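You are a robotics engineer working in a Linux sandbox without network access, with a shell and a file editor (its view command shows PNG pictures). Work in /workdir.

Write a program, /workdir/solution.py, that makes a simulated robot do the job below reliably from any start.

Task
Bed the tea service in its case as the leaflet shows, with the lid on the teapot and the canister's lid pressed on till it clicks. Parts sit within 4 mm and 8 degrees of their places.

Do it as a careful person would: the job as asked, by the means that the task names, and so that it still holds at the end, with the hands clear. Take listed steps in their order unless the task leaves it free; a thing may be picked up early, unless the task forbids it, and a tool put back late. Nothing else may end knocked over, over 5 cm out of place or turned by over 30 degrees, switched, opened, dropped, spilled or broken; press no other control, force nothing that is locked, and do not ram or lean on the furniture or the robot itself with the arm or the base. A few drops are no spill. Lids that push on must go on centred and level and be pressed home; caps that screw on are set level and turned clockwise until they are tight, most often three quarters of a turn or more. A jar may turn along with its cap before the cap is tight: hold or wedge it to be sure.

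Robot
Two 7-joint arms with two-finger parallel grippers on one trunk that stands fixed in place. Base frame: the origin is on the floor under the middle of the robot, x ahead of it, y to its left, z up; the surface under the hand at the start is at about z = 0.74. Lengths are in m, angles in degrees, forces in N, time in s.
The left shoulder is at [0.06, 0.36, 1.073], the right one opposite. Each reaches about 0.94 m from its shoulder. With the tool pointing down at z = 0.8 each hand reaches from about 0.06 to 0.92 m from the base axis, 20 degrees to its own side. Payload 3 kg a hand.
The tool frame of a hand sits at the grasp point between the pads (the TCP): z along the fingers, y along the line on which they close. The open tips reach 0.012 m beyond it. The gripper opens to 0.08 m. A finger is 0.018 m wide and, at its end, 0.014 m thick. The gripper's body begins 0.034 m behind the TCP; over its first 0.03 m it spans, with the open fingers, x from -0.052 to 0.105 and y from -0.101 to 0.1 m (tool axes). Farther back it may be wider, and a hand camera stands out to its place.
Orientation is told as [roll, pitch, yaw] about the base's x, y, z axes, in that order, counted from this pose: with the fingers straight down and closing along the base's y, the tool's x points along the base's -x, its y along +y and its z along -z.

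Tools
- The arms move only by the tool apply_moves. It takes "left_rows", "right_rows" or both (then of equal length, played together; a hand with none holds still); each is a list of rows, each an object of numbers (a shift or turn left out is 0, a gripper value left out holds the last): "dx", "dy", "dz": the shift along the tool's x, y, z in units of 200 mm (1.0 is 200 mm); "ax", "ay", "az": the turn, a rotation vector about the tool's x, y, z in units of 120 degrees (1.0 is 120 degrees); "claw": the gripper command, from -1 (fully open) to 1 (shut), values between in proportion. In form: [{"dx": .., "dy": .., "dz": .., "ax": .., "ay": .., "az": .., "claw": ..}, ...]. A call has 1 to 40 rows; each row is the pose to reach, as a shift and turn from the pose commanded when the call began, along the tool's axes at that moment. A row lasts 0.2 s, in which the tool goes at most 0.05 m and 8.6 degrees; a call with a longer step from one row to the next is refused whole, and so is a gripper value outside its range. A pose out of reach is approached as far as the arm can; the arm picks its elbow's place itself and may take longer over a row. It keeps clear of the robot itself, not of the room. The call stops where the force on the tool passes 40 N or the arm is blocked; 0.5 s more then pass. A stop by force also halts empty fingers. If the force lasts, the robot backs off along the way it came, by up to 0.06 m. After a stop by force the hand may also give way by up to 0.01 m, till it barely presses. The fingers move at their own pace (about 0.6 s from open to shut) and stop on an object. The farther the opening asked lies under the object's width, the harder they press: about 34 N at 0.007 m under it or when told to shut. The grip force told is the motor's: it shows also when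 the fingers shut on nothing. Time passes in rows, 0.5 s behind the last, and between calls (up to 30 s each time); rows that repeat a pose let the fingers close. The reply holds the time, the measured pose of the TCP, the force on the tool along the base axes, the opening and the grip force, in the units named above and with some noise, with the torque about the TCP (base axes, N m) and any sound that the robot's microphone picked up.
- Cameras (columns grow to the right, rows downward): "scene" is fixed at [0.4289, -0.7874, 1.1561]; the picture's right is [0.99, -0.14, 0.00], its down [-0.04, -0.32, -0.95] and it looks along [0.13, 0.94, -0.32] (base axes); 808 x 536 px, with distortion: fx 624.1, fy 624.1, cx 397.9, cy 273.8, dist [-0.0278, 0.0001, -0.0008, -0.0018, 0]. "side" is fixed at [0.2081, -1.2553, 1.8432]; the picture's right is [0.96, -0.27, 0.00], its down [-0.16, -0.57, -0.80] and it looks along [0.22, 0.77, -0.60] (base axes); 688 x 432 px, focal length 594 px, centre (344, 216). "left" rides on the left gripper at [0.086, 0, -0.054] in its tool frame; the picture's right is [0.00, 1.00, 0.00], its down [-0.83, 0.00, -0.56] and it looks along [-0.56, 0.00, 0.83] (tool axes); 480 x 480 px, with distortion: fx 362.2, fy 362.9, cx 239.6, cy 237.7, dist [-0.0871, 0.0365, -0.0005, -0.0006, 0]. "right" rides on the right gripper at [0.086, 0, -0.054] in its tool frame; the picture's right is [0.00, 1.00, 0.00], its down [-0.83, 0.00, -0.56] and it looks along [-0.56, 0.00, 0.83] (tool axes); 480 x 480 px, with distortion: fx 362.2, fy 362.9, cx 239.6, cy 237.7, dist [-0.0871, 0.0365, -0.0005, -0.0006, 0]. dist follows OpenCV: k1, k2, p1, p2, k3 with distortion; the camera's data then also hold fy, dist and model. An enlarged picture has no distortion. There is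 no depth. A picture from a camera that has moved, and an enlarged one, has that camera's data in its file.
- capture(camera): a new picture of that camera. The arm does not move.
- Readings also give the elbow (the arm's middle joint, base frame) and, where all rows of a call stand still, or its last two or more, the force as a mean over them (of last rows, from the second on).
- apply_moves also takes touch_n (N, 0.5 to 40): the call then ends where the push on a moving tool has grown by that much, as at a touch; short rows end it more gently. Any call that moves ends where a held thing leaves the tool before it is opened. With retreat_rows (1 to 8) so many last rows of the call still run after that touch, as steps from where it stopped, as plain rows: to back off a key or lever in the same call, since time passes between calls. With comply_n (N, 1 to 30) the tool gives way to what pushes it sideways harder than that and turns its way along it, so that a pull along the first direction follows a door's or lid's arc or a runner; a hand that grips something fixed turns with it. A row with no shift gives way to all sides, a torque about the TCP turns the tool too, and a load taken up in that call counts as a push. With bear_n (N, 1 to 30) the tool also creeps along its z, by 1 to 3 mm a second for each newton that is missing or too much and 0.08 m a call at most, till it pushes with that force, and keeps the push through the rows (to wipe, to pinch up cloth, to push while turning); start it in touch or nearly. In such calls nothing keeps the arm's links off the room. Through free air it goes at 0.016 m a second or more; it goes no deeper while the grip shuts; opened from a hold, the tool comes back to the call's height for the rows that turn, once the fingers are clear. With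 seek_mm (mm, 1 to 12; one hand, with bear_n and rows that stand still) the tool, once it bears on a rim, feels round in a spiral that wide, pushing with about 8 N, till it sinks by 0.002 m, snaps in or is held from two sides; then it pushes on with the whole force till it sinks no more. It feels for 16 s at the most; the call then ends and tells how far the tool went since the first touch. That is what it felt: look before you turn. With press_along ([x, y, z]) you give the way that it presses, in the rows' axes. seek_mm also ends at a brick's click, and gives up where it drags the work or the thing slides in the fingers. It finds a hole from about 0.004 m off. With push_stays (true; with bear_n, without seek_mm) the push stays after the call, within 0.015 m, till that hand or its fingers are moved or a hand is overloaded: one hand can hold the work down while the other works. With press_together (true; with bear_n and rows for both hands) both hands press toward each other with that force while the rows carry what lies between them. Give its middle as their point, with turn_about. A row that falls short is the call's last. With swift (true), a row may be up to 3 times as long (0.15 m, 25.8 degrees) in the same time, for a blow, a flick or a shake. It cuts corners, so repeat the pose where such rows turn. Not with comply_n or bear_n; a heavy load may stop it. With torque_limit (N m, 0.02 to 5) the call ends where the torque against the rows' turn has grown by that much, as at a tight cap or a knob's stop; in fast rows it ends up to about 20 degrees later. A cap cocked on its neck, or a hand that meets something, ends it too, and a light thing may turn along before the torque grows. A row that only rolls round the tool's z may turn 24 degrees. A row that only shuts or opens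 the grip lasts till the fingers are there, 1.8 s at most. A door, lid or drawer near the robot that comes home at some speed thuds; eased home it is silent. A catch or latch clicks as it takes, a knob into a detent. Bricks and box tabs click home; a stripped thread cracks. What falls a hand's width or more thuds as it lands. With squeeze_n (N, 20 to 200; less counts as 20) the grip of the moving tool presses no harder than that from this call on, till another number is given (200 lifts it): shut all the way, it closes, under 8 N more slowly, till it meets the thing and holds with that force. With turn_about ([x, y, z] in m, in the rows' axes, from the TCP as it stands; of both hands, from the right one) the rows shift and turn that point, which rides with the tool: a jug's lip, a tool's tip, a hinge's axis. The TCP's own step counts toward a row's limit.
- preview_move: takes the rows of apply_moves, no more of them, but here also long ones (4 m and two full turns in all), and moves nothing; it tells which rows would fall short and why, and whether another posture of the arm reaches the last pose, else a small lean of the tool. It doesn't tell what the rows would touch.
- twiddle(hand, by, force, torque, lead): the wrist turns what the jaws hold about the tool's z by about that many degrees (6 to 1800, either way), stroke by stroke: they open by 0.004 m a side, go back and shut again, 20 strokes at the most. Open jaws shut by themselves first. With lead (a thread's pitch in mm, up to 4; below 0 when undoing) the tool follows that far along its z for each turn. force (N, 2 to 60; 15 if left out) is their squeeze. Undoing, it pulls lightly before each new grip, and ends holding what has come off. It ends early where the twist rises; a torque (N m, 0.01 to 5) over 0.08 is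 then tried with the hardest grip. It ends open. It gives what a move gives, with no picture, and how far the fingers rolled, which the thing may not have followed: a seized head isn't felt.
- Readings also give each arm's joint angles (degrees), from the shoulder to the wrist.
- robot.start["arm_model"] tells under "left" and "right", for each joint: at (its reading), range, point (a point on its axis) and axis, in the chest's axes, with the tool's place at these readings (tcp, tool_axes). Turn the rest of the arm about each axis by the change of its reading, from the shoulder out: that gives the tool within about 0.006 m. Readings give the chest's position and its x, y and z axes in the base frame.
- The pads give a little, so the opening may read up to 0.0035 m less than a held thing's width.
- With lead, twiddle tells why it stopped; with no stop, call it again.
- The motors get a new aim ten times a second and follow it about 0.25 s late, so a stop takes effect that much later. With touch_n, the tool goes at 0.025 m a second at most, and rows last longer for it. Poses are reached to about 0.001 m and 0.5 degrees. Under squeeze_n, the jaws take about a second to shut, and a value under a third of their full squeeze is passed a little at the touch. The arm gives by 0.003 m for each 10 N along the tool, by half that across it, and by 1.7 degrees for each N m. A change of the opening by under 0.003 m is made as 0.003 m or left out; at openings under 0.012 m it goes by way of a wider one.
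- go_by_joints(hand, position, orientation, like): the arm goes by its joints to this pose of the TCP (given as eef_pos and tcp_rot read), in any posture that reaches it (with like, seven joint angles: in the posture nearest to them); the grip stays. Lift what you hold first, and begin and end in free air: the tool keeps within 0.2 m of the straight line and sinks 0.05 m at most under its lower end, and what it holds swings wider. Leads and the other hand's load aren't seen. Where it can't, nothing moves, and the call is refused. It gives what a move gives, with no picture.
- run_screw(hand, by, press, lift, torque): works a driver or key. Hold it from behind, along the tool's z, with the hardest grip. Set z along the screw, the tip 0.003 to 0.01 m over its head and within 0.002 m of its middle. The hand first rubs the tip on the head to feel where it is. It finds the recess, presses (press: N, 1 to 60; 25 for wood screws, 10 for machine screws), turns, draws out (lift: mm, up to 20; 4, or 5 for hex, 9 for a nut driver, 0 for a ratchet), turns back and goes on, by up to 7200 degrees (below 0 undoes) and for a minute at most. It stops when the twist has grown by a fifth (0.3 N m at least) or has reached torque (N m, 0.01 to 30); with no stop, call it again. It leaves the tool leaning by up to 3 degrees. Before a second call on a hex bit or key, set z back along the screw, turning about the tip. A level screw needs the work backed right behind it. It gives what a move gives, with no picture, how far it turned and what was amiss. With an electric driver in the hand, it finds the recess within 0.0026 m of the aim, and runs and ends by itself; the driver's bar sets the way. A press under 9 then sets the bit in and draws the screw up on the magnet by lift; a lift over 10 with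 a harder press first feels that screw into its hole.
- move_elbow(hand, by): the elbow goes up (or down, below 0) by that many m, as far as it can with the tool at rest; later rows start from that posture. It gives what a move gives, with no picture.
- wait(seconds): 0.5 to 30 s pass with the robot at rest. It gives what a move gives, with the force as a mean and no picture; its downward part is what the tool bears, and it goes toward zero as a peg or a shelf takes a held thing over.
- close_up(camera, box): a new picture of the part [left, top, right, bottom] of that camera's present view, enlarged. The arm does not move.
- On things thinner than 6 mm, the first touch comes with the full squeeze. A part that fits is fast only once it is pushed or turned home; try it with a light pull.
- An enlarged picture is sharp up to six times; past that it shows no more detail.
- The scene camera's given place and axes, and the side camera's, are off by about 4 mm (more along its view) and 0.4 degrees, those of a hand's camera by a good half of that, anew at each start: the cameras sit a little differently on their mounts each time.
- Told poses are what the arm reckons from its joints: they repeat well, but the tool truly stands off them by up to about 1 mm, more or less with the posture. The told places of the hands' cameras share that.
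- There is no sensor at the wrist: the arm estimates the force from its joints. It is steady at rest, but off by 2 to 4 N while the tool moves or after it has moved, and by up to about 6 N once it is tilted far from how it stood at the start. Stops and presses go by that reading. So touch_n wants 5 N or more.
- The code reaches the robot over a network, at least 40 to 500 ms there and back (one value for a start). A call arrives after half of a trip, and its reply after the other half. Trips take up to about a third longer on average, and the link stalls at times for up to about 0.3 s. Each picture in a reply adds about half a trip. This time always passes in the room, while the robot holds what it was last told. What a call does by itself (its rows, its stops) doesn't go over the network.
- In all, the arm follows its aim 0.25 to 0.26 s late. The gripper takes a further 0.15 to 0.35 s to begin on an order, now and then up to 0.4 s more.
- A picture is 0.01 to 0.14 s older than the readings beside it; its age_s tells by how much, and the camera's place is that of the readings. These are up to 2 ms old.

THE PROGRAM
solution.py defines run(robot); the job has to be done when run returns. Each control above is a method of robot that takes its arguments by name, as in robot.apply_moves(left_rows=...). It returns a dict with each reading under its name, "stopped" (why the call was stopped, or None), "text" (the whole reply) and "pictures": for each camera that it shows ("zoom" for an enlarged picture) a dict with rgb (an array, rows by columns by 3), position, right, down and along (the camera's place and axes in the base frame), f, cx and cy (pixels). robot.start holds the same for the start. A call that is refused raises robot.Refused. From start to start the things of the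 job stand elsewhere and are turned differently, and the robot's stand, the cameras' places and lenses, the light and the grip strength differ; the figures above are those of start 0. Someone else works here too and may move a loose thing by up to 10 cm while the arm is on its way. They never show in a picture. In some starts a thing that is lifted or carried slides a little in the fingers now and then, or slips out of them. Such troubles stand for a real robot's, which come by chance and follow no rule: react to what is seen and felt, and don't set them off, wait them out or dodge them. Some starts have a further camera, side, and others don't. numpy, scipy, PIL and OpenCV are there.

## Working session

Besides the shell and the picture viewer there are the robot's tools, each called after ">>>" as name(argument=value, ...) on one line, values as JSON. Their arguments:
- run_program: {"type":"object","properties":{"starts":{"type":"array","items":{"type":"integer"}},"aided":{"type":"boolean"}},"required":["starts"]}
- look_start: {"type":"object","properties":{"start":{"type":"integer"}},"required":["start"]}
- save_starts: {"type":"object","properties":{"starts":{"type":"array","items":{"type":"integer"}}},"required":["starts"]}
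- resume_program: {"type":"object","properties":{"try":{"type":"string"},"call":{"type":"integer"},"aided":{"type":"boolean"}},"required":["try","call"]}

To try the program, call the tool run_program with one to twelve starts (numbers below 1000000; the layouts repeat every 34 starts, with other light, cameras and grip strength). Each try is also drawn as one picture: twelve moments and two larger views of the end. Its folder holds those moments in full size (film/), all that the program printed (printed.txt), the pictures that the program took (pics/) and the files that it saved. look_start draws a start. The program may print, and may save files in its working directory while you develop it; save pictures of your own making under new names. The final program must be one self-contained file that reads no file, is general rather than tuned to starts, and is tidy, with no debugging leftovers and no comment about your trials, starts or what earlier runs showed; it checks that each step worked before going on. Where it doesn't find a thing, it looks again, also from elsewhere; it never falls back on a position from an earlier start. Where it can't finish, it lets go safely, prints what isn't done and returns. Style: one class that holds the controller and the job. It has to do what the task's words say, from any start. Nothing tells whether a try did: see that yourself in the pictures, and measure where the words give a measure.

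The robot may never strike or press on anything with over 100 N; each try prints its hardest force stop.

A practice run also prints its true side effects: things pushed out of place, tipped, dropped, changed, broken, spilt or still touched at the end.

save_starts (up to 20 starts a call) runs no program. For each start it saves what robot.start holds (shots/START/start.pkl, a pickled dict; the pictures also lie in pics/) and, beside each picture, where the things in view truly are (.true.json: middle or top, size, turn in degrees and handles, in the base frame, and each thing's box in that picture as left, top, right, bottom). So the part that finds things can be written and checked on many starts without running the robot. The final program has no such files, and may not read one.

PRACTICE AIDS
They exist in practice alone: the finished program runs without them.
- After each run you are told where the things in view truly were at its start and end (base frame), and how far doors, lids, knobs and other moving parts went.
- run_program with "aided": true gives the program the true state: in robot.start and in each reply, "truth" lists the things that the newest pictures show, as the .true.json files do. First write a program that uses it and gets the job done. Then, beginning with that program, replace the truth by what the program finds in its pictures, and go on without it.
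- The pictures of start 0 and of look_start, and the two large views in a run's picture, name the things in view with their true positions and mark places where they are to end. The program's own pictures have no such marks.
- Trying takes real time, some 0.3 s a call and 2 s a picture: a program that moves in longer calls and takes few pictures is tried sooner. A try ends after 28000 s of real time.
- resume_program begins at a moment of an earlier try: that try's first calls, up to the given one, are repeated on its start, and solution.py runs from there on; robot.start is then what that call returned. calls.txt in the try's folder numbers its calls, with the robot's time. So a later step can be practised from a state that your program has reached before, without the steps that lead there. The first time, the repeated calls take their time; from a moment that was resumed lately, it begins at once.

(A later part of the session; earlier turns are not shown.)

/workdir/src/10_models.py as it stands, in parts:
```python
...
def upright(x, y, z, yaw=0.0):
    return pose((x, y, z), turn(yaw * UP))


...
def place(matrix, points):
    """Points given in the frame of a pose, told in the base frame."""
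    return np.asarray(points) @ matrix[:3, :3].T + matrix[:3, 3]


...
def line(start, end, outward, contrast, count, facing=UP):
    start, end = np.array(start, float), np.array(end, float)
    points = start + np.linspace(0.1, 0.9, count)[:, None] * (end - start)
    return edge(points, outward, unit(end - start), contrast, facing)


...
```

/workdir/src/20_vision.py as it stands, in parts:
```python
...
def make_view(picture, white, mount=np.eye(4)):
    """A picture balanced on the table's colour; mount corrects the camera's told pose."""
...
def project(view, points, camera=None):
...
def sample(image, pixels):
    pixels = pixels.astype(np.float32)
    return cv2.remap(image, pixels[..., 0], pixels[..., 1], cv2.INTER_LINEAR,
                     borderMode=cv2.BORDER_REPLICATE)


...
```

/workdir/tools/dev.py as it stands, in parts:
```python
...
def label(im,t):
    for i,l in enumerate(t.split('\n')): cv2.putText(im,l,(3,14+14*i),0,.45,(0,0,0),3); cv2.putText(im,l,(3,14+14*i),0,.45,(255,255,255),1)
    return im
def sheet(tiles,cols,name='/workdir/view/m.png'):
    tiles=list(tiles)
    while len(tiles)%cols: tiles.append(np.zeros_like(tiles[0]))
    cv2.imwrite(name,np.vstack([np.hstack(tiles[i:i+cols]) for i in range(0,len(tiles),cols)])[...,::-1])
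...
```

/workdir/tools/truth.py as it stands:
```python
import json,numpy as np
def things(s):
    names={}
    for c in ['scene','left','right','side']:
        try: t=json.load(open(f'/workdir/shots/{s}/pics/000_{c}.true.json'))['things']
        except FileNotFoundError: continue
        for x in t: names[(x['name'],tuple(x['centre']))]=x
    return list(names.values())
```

View /workdir/view/m2.png

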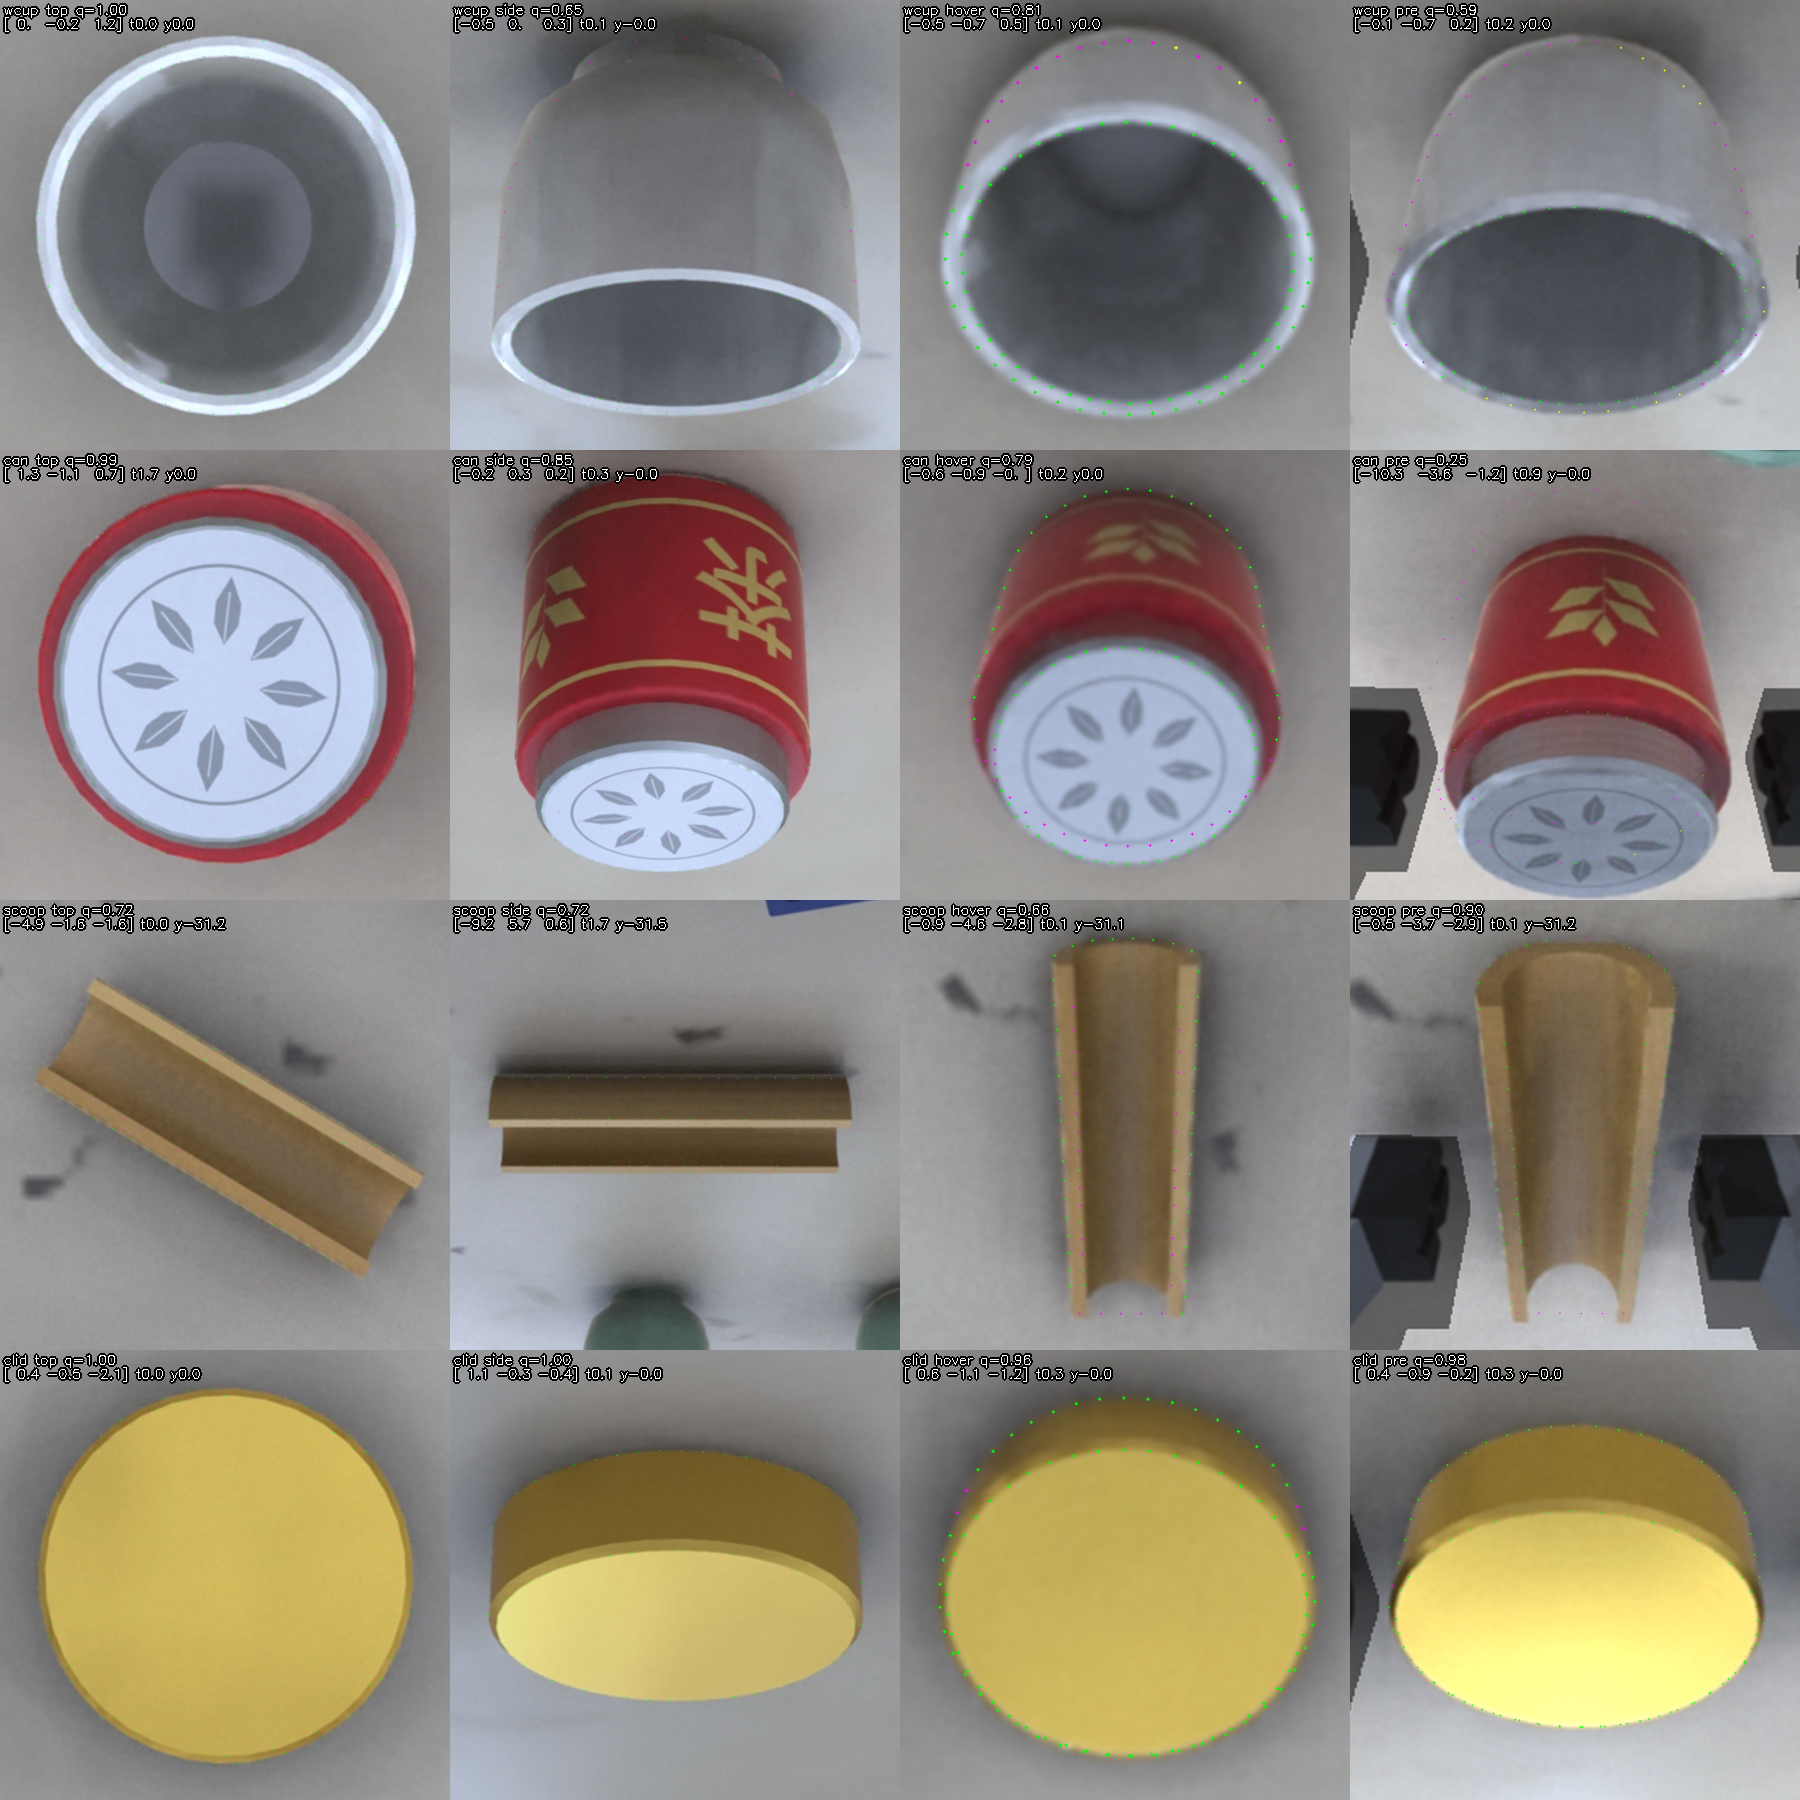

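View /workdir/start0/pics/000_scene.png

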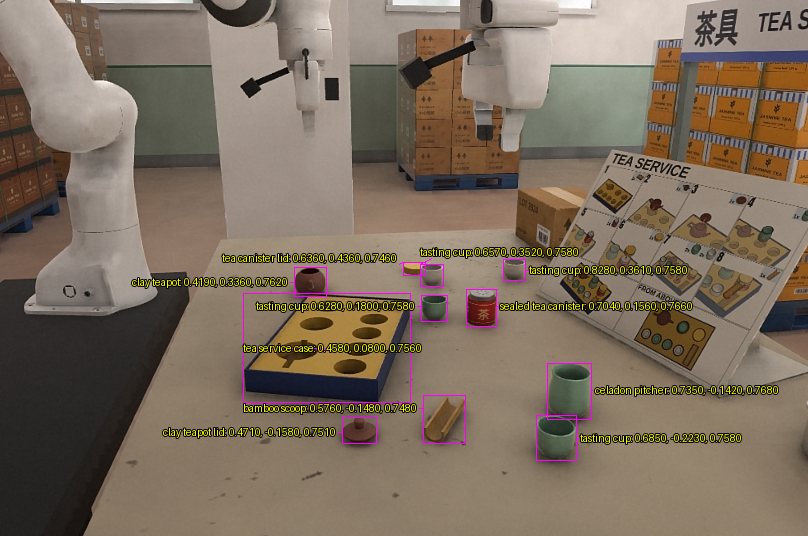

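```bash
cd /workdir/tools; cat > t_sv.py <<'E'
from dev import *
tiles=[]
for s in (34,35,36):
    S=pickle.load(open(f'/workdir/runs/006_start{s}/survey.pkl','rb'))
    print([(h,np.round(p['position'],2)) for h,p in S])
    for h,p in S[2:]: tiles.append(np.ascontiguousarray(p['rgb'][::-1,::-1]))
sheet(tiles,4)
E
python t_sv.py; cat leaf.py | head -60
```

```text
[('left', array([0.42, 0.37, 1.08])), ('right', array([ 0.47, -0.17,  1.1 ])), ('left', array([0.49, 0.27, 1.23])), ('right', array([ 0.49, -0.23,  1.23])), ('left', array([0.61, 0.22, 1.15])), ('right', array([ 0.61, -0.18,  1.15]))]
[('left', array([0.36, 0.3 , 1.1 ])), ('right', array([ 0.5 , -0.14,  1.11])), ('left', array([0.5 , 0.27, 1.23])), ('right', array([ 0.49, -0.23,  1.23])), ('left', array([0.61, 0.22, 1.16])), ('right', array([ 0.61, -0.18,  1.15]))]
[('left', array([0.47, 0.38, 1.05])), ('right', array([ 0.56, -0.17,  1.13])), ('left', array([0.5 , 0.27, 1.23])), ('right', array([ 0.5 , -0.23,  1.23])), ('left', array([0.61, 0.22, 1.16])), ('right', array([ 0.61, -0.18,  1.15]))]
import pickle,json,numpy as np,cv2
from PIL import Image
# match the leaflet by SIFT against a reference and rectify
ref=np.array(Image.open('runs/003_start0/L0.png'))[::-1,::-1].copy()
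ref=cv2.resize(ref,None,fx=2,fy=2,interpolation=cv2.INTER_CUBIC)
Image.fromarray(ref).save('view/ref.png')
sift=cv2.SIFT_create()
m=np.zeros(ref.shape[:2],np.uint8); m[220:640,220:900]=255
k0,d0=sift.detectAndCompute(cv2.cvtColor(ref,cv2.COLOR_RGB2GRAY),m)
W=Image.new('RGB',(1800,1400))
for s in range(34):
    d=pickle.load(open(f'shots/{s}/start.pkl','rb'))
    best=None
    for c,p in d['pictures'].items():
        im=cv2.resize(p['rgb'],None,fx=2,fy=2,interpolation=cv2.INTER_CUBIC)
        k,dd=sift.detectAndCompute(cv2.cvtColor(im,cv2.COLOR_RGB2GRAY),None)
        ms=[a for a,b in cv2.BFMatcher().knnMatch(d0,dd,k=2) if a.distance<.8*b.distance]
        if len(ms)<8: continue
        H,inl=cv2.findHomography(np.float32([k[a.trainIdx].pt for a in ms]),np.float32([k0[a.queryIdx].pt for a in ms]),cv2.RANSAC,4)
        if H is None: continue
        w=cv2.warpPerspective(im,H,(960,960))[450:650,620:920]
        sc=inl.sum()*((w.sum(2)>0).mean()>.9)
        if best is None or sc>best[0]: best=(sc,w,c)
    if best: 
        w=best[1].copy(); cv2.putText(w,f'{s} {best[2]}',(5,15),0,.5,(255,0,0),1)
        W.paste(Image.fromarray(w),((s%6)*300,(s//6)*200))
W.crop((0,0,1800,1200)).save('view/leafs.png')
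```

View /workdir/view/m.png

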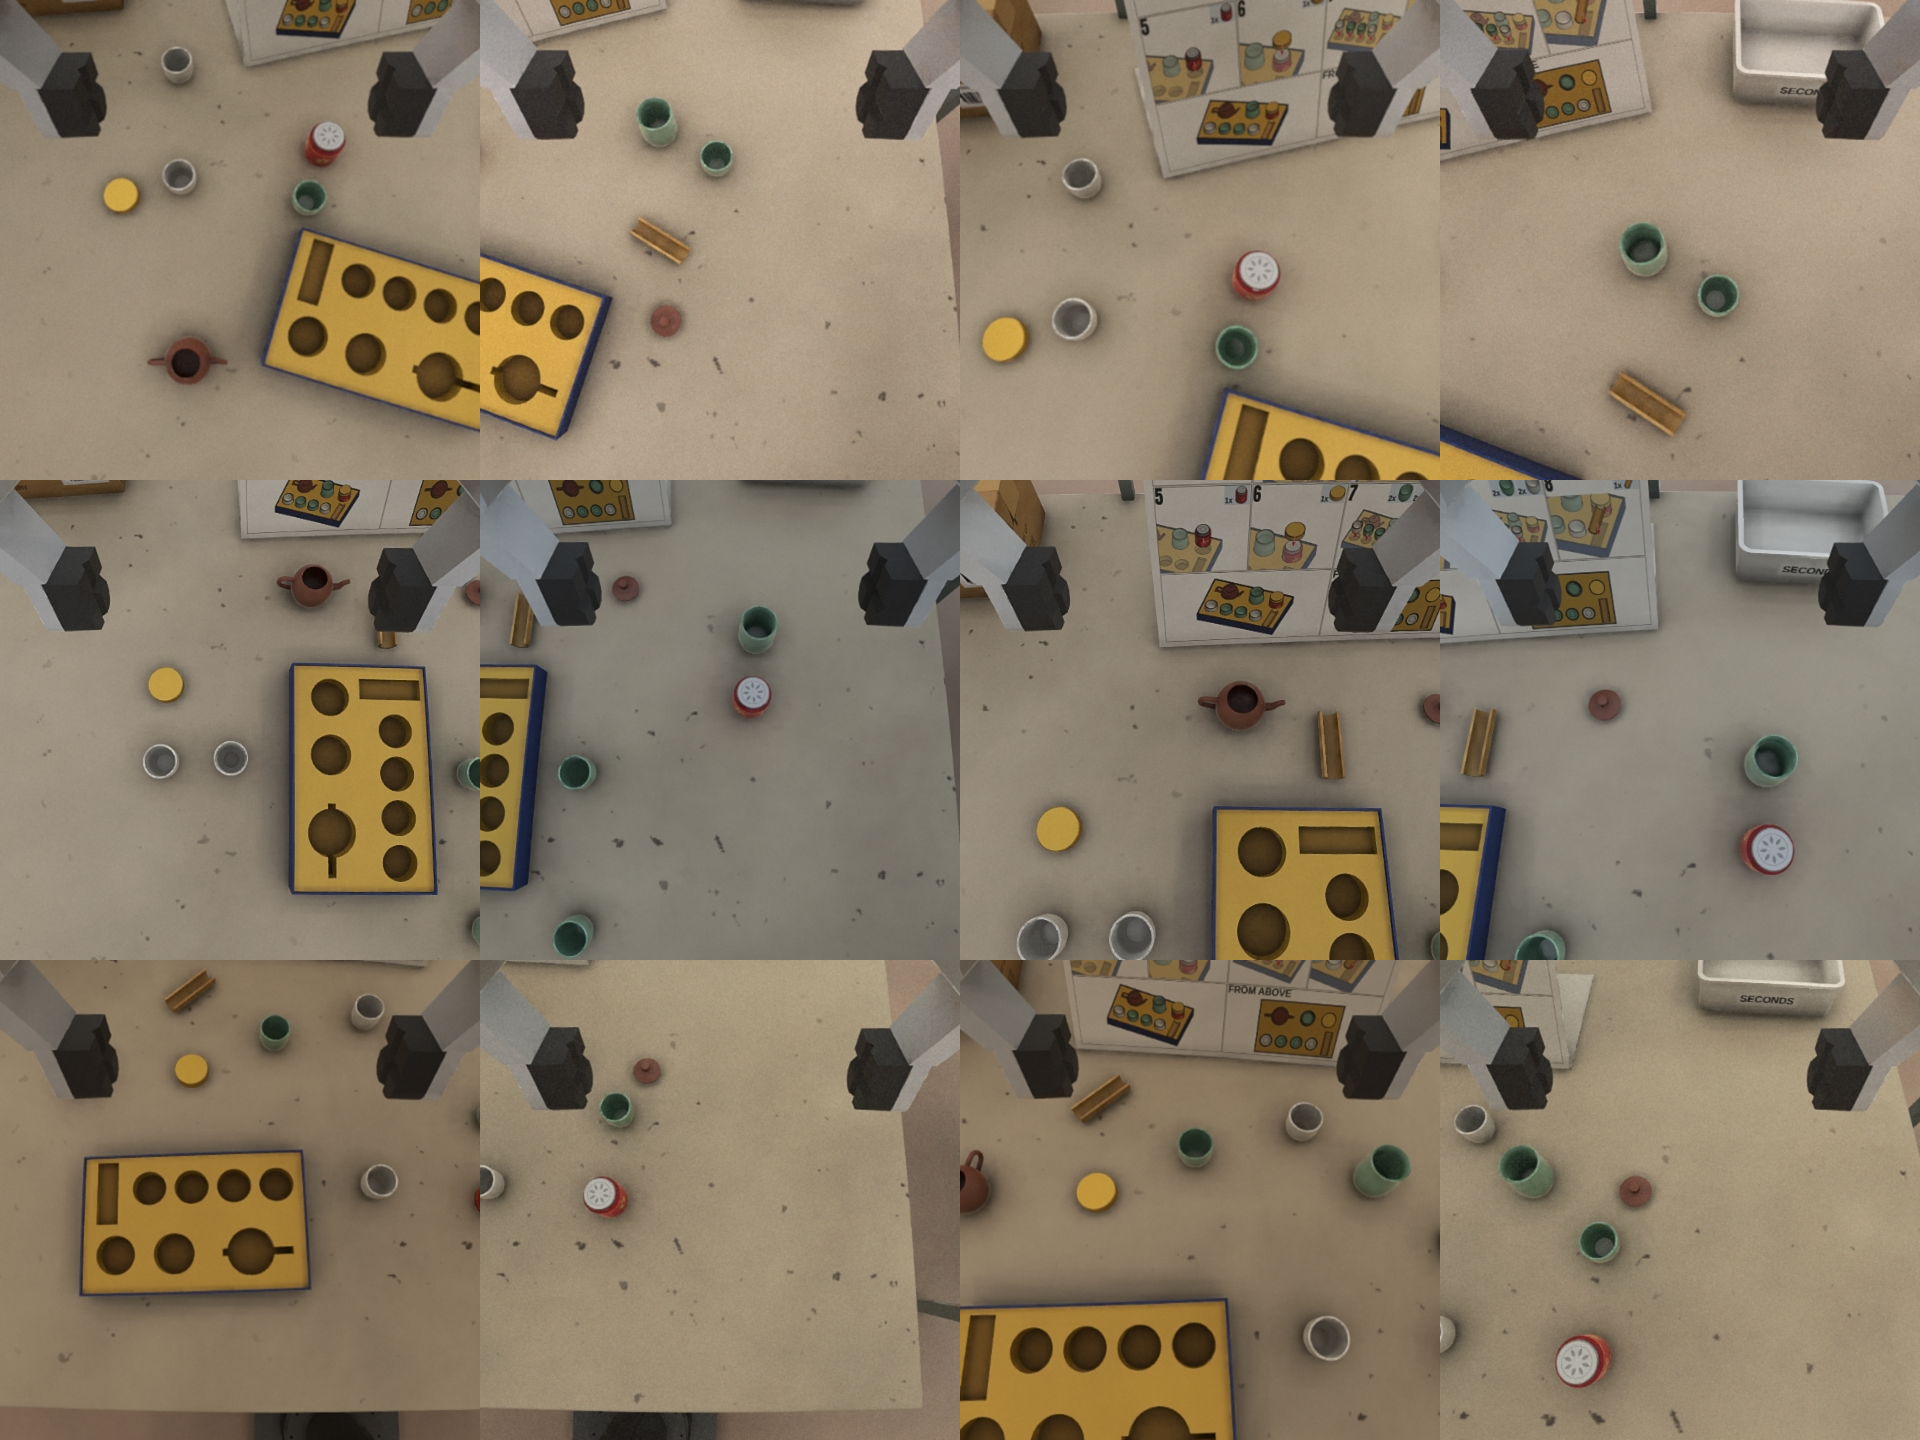

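```bash
cd /workdir/tools; python - <<'E'
from truth import *
import collections
names=collections.Counter()
for s in range(34):
    T=things(s)
    for t in T: names[t['name']]+=1
    for t in T:
        if not any(k in t['name'] for k in('cup','teapot','canister','scoop','pitcher','case')): print(s,t['name'],t['centre'],t['size'],t['yaw'])
print(names)
E
grep -il leaflet ../runs/*/printed.txt ../runs/*/*.txt ../runs/*/*.json 2>/dev/null | head; ls ../runs/006_start34 ../runs/006_start34/pics
```

```text
19 leaflet [0.944, -0.057, 0.873] [0.42, 0.193, 0.265] -88.0
23 leaflet [0.933, 0.051, 0.873] [0.42, 0.193, 0.265] -89.0
Counter({'tasting cup': 136, 'tea service case': 34, 'clay teapot': 34, 'clay teapot lid': 34, 'celadon pitcher': 34, 'sealed tea canister': 34, 'bamboo scoop': 34, 'tea canister lid': 34, 'leaflet': 2})
../runs/006_start34:
calls.txt
film
film.png
pics
printed.txt
solution.py
survey.pkl

../runs/006_start34/pics:
000_left.json
000_left.png
000_right.json
000_right.png
000_scene.json
000_scene.png
000_side.json
000_side.png
002_left.json
002_left.png
003_right.json
003_right.png
005_left.json
005_left.png
006_right.json
006_right.png
```

```bash
cd /workdir/tools; cat > t_leaf.py <<'E'
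from dev import *
from truth import things
tiles=[]
for s in(19,23):
    L=[t for t in things(s) if t['name']=='leaflet'][0]; at=upright(*L['centre'][:2],TABLE,L['yaw'])
    S=pickle.load(open(f'/workdir/shots/{s}/start.pkl','rb'))
    for c,p in S['pictures'].items():
        if c not in('scene','side'): continue
        v=make_view(p,np.ones(3,np.float32))
        u,w=np.meshgrid(np.arange(-240,240,.5),np.arange(350,-30,-.5))
        sl=np.radians(54)
        P=np.stack([u,-96.5+w*np.cos(sl),w*np.sin(sl)],-1)*MM
        im=np.clip(sample(v.rgb,project(v,place(at,P)))*1.3,0,255).astype(np.uint8)
        for x in range(-200,201,50): cv2.line(im,(2*(x+240),0),(2*(x+240),760),(255,0,0),1)
        for y in range(0,351,50): cv2.line(im,(0,2*(350-y)),(960,2*(350-y)),(255,0,0),1)
        tiles.append(label(im,f'{s} {c}'))
sheet(tiles,2)
E
python t_leaf.py
```

```text
(no output)
```

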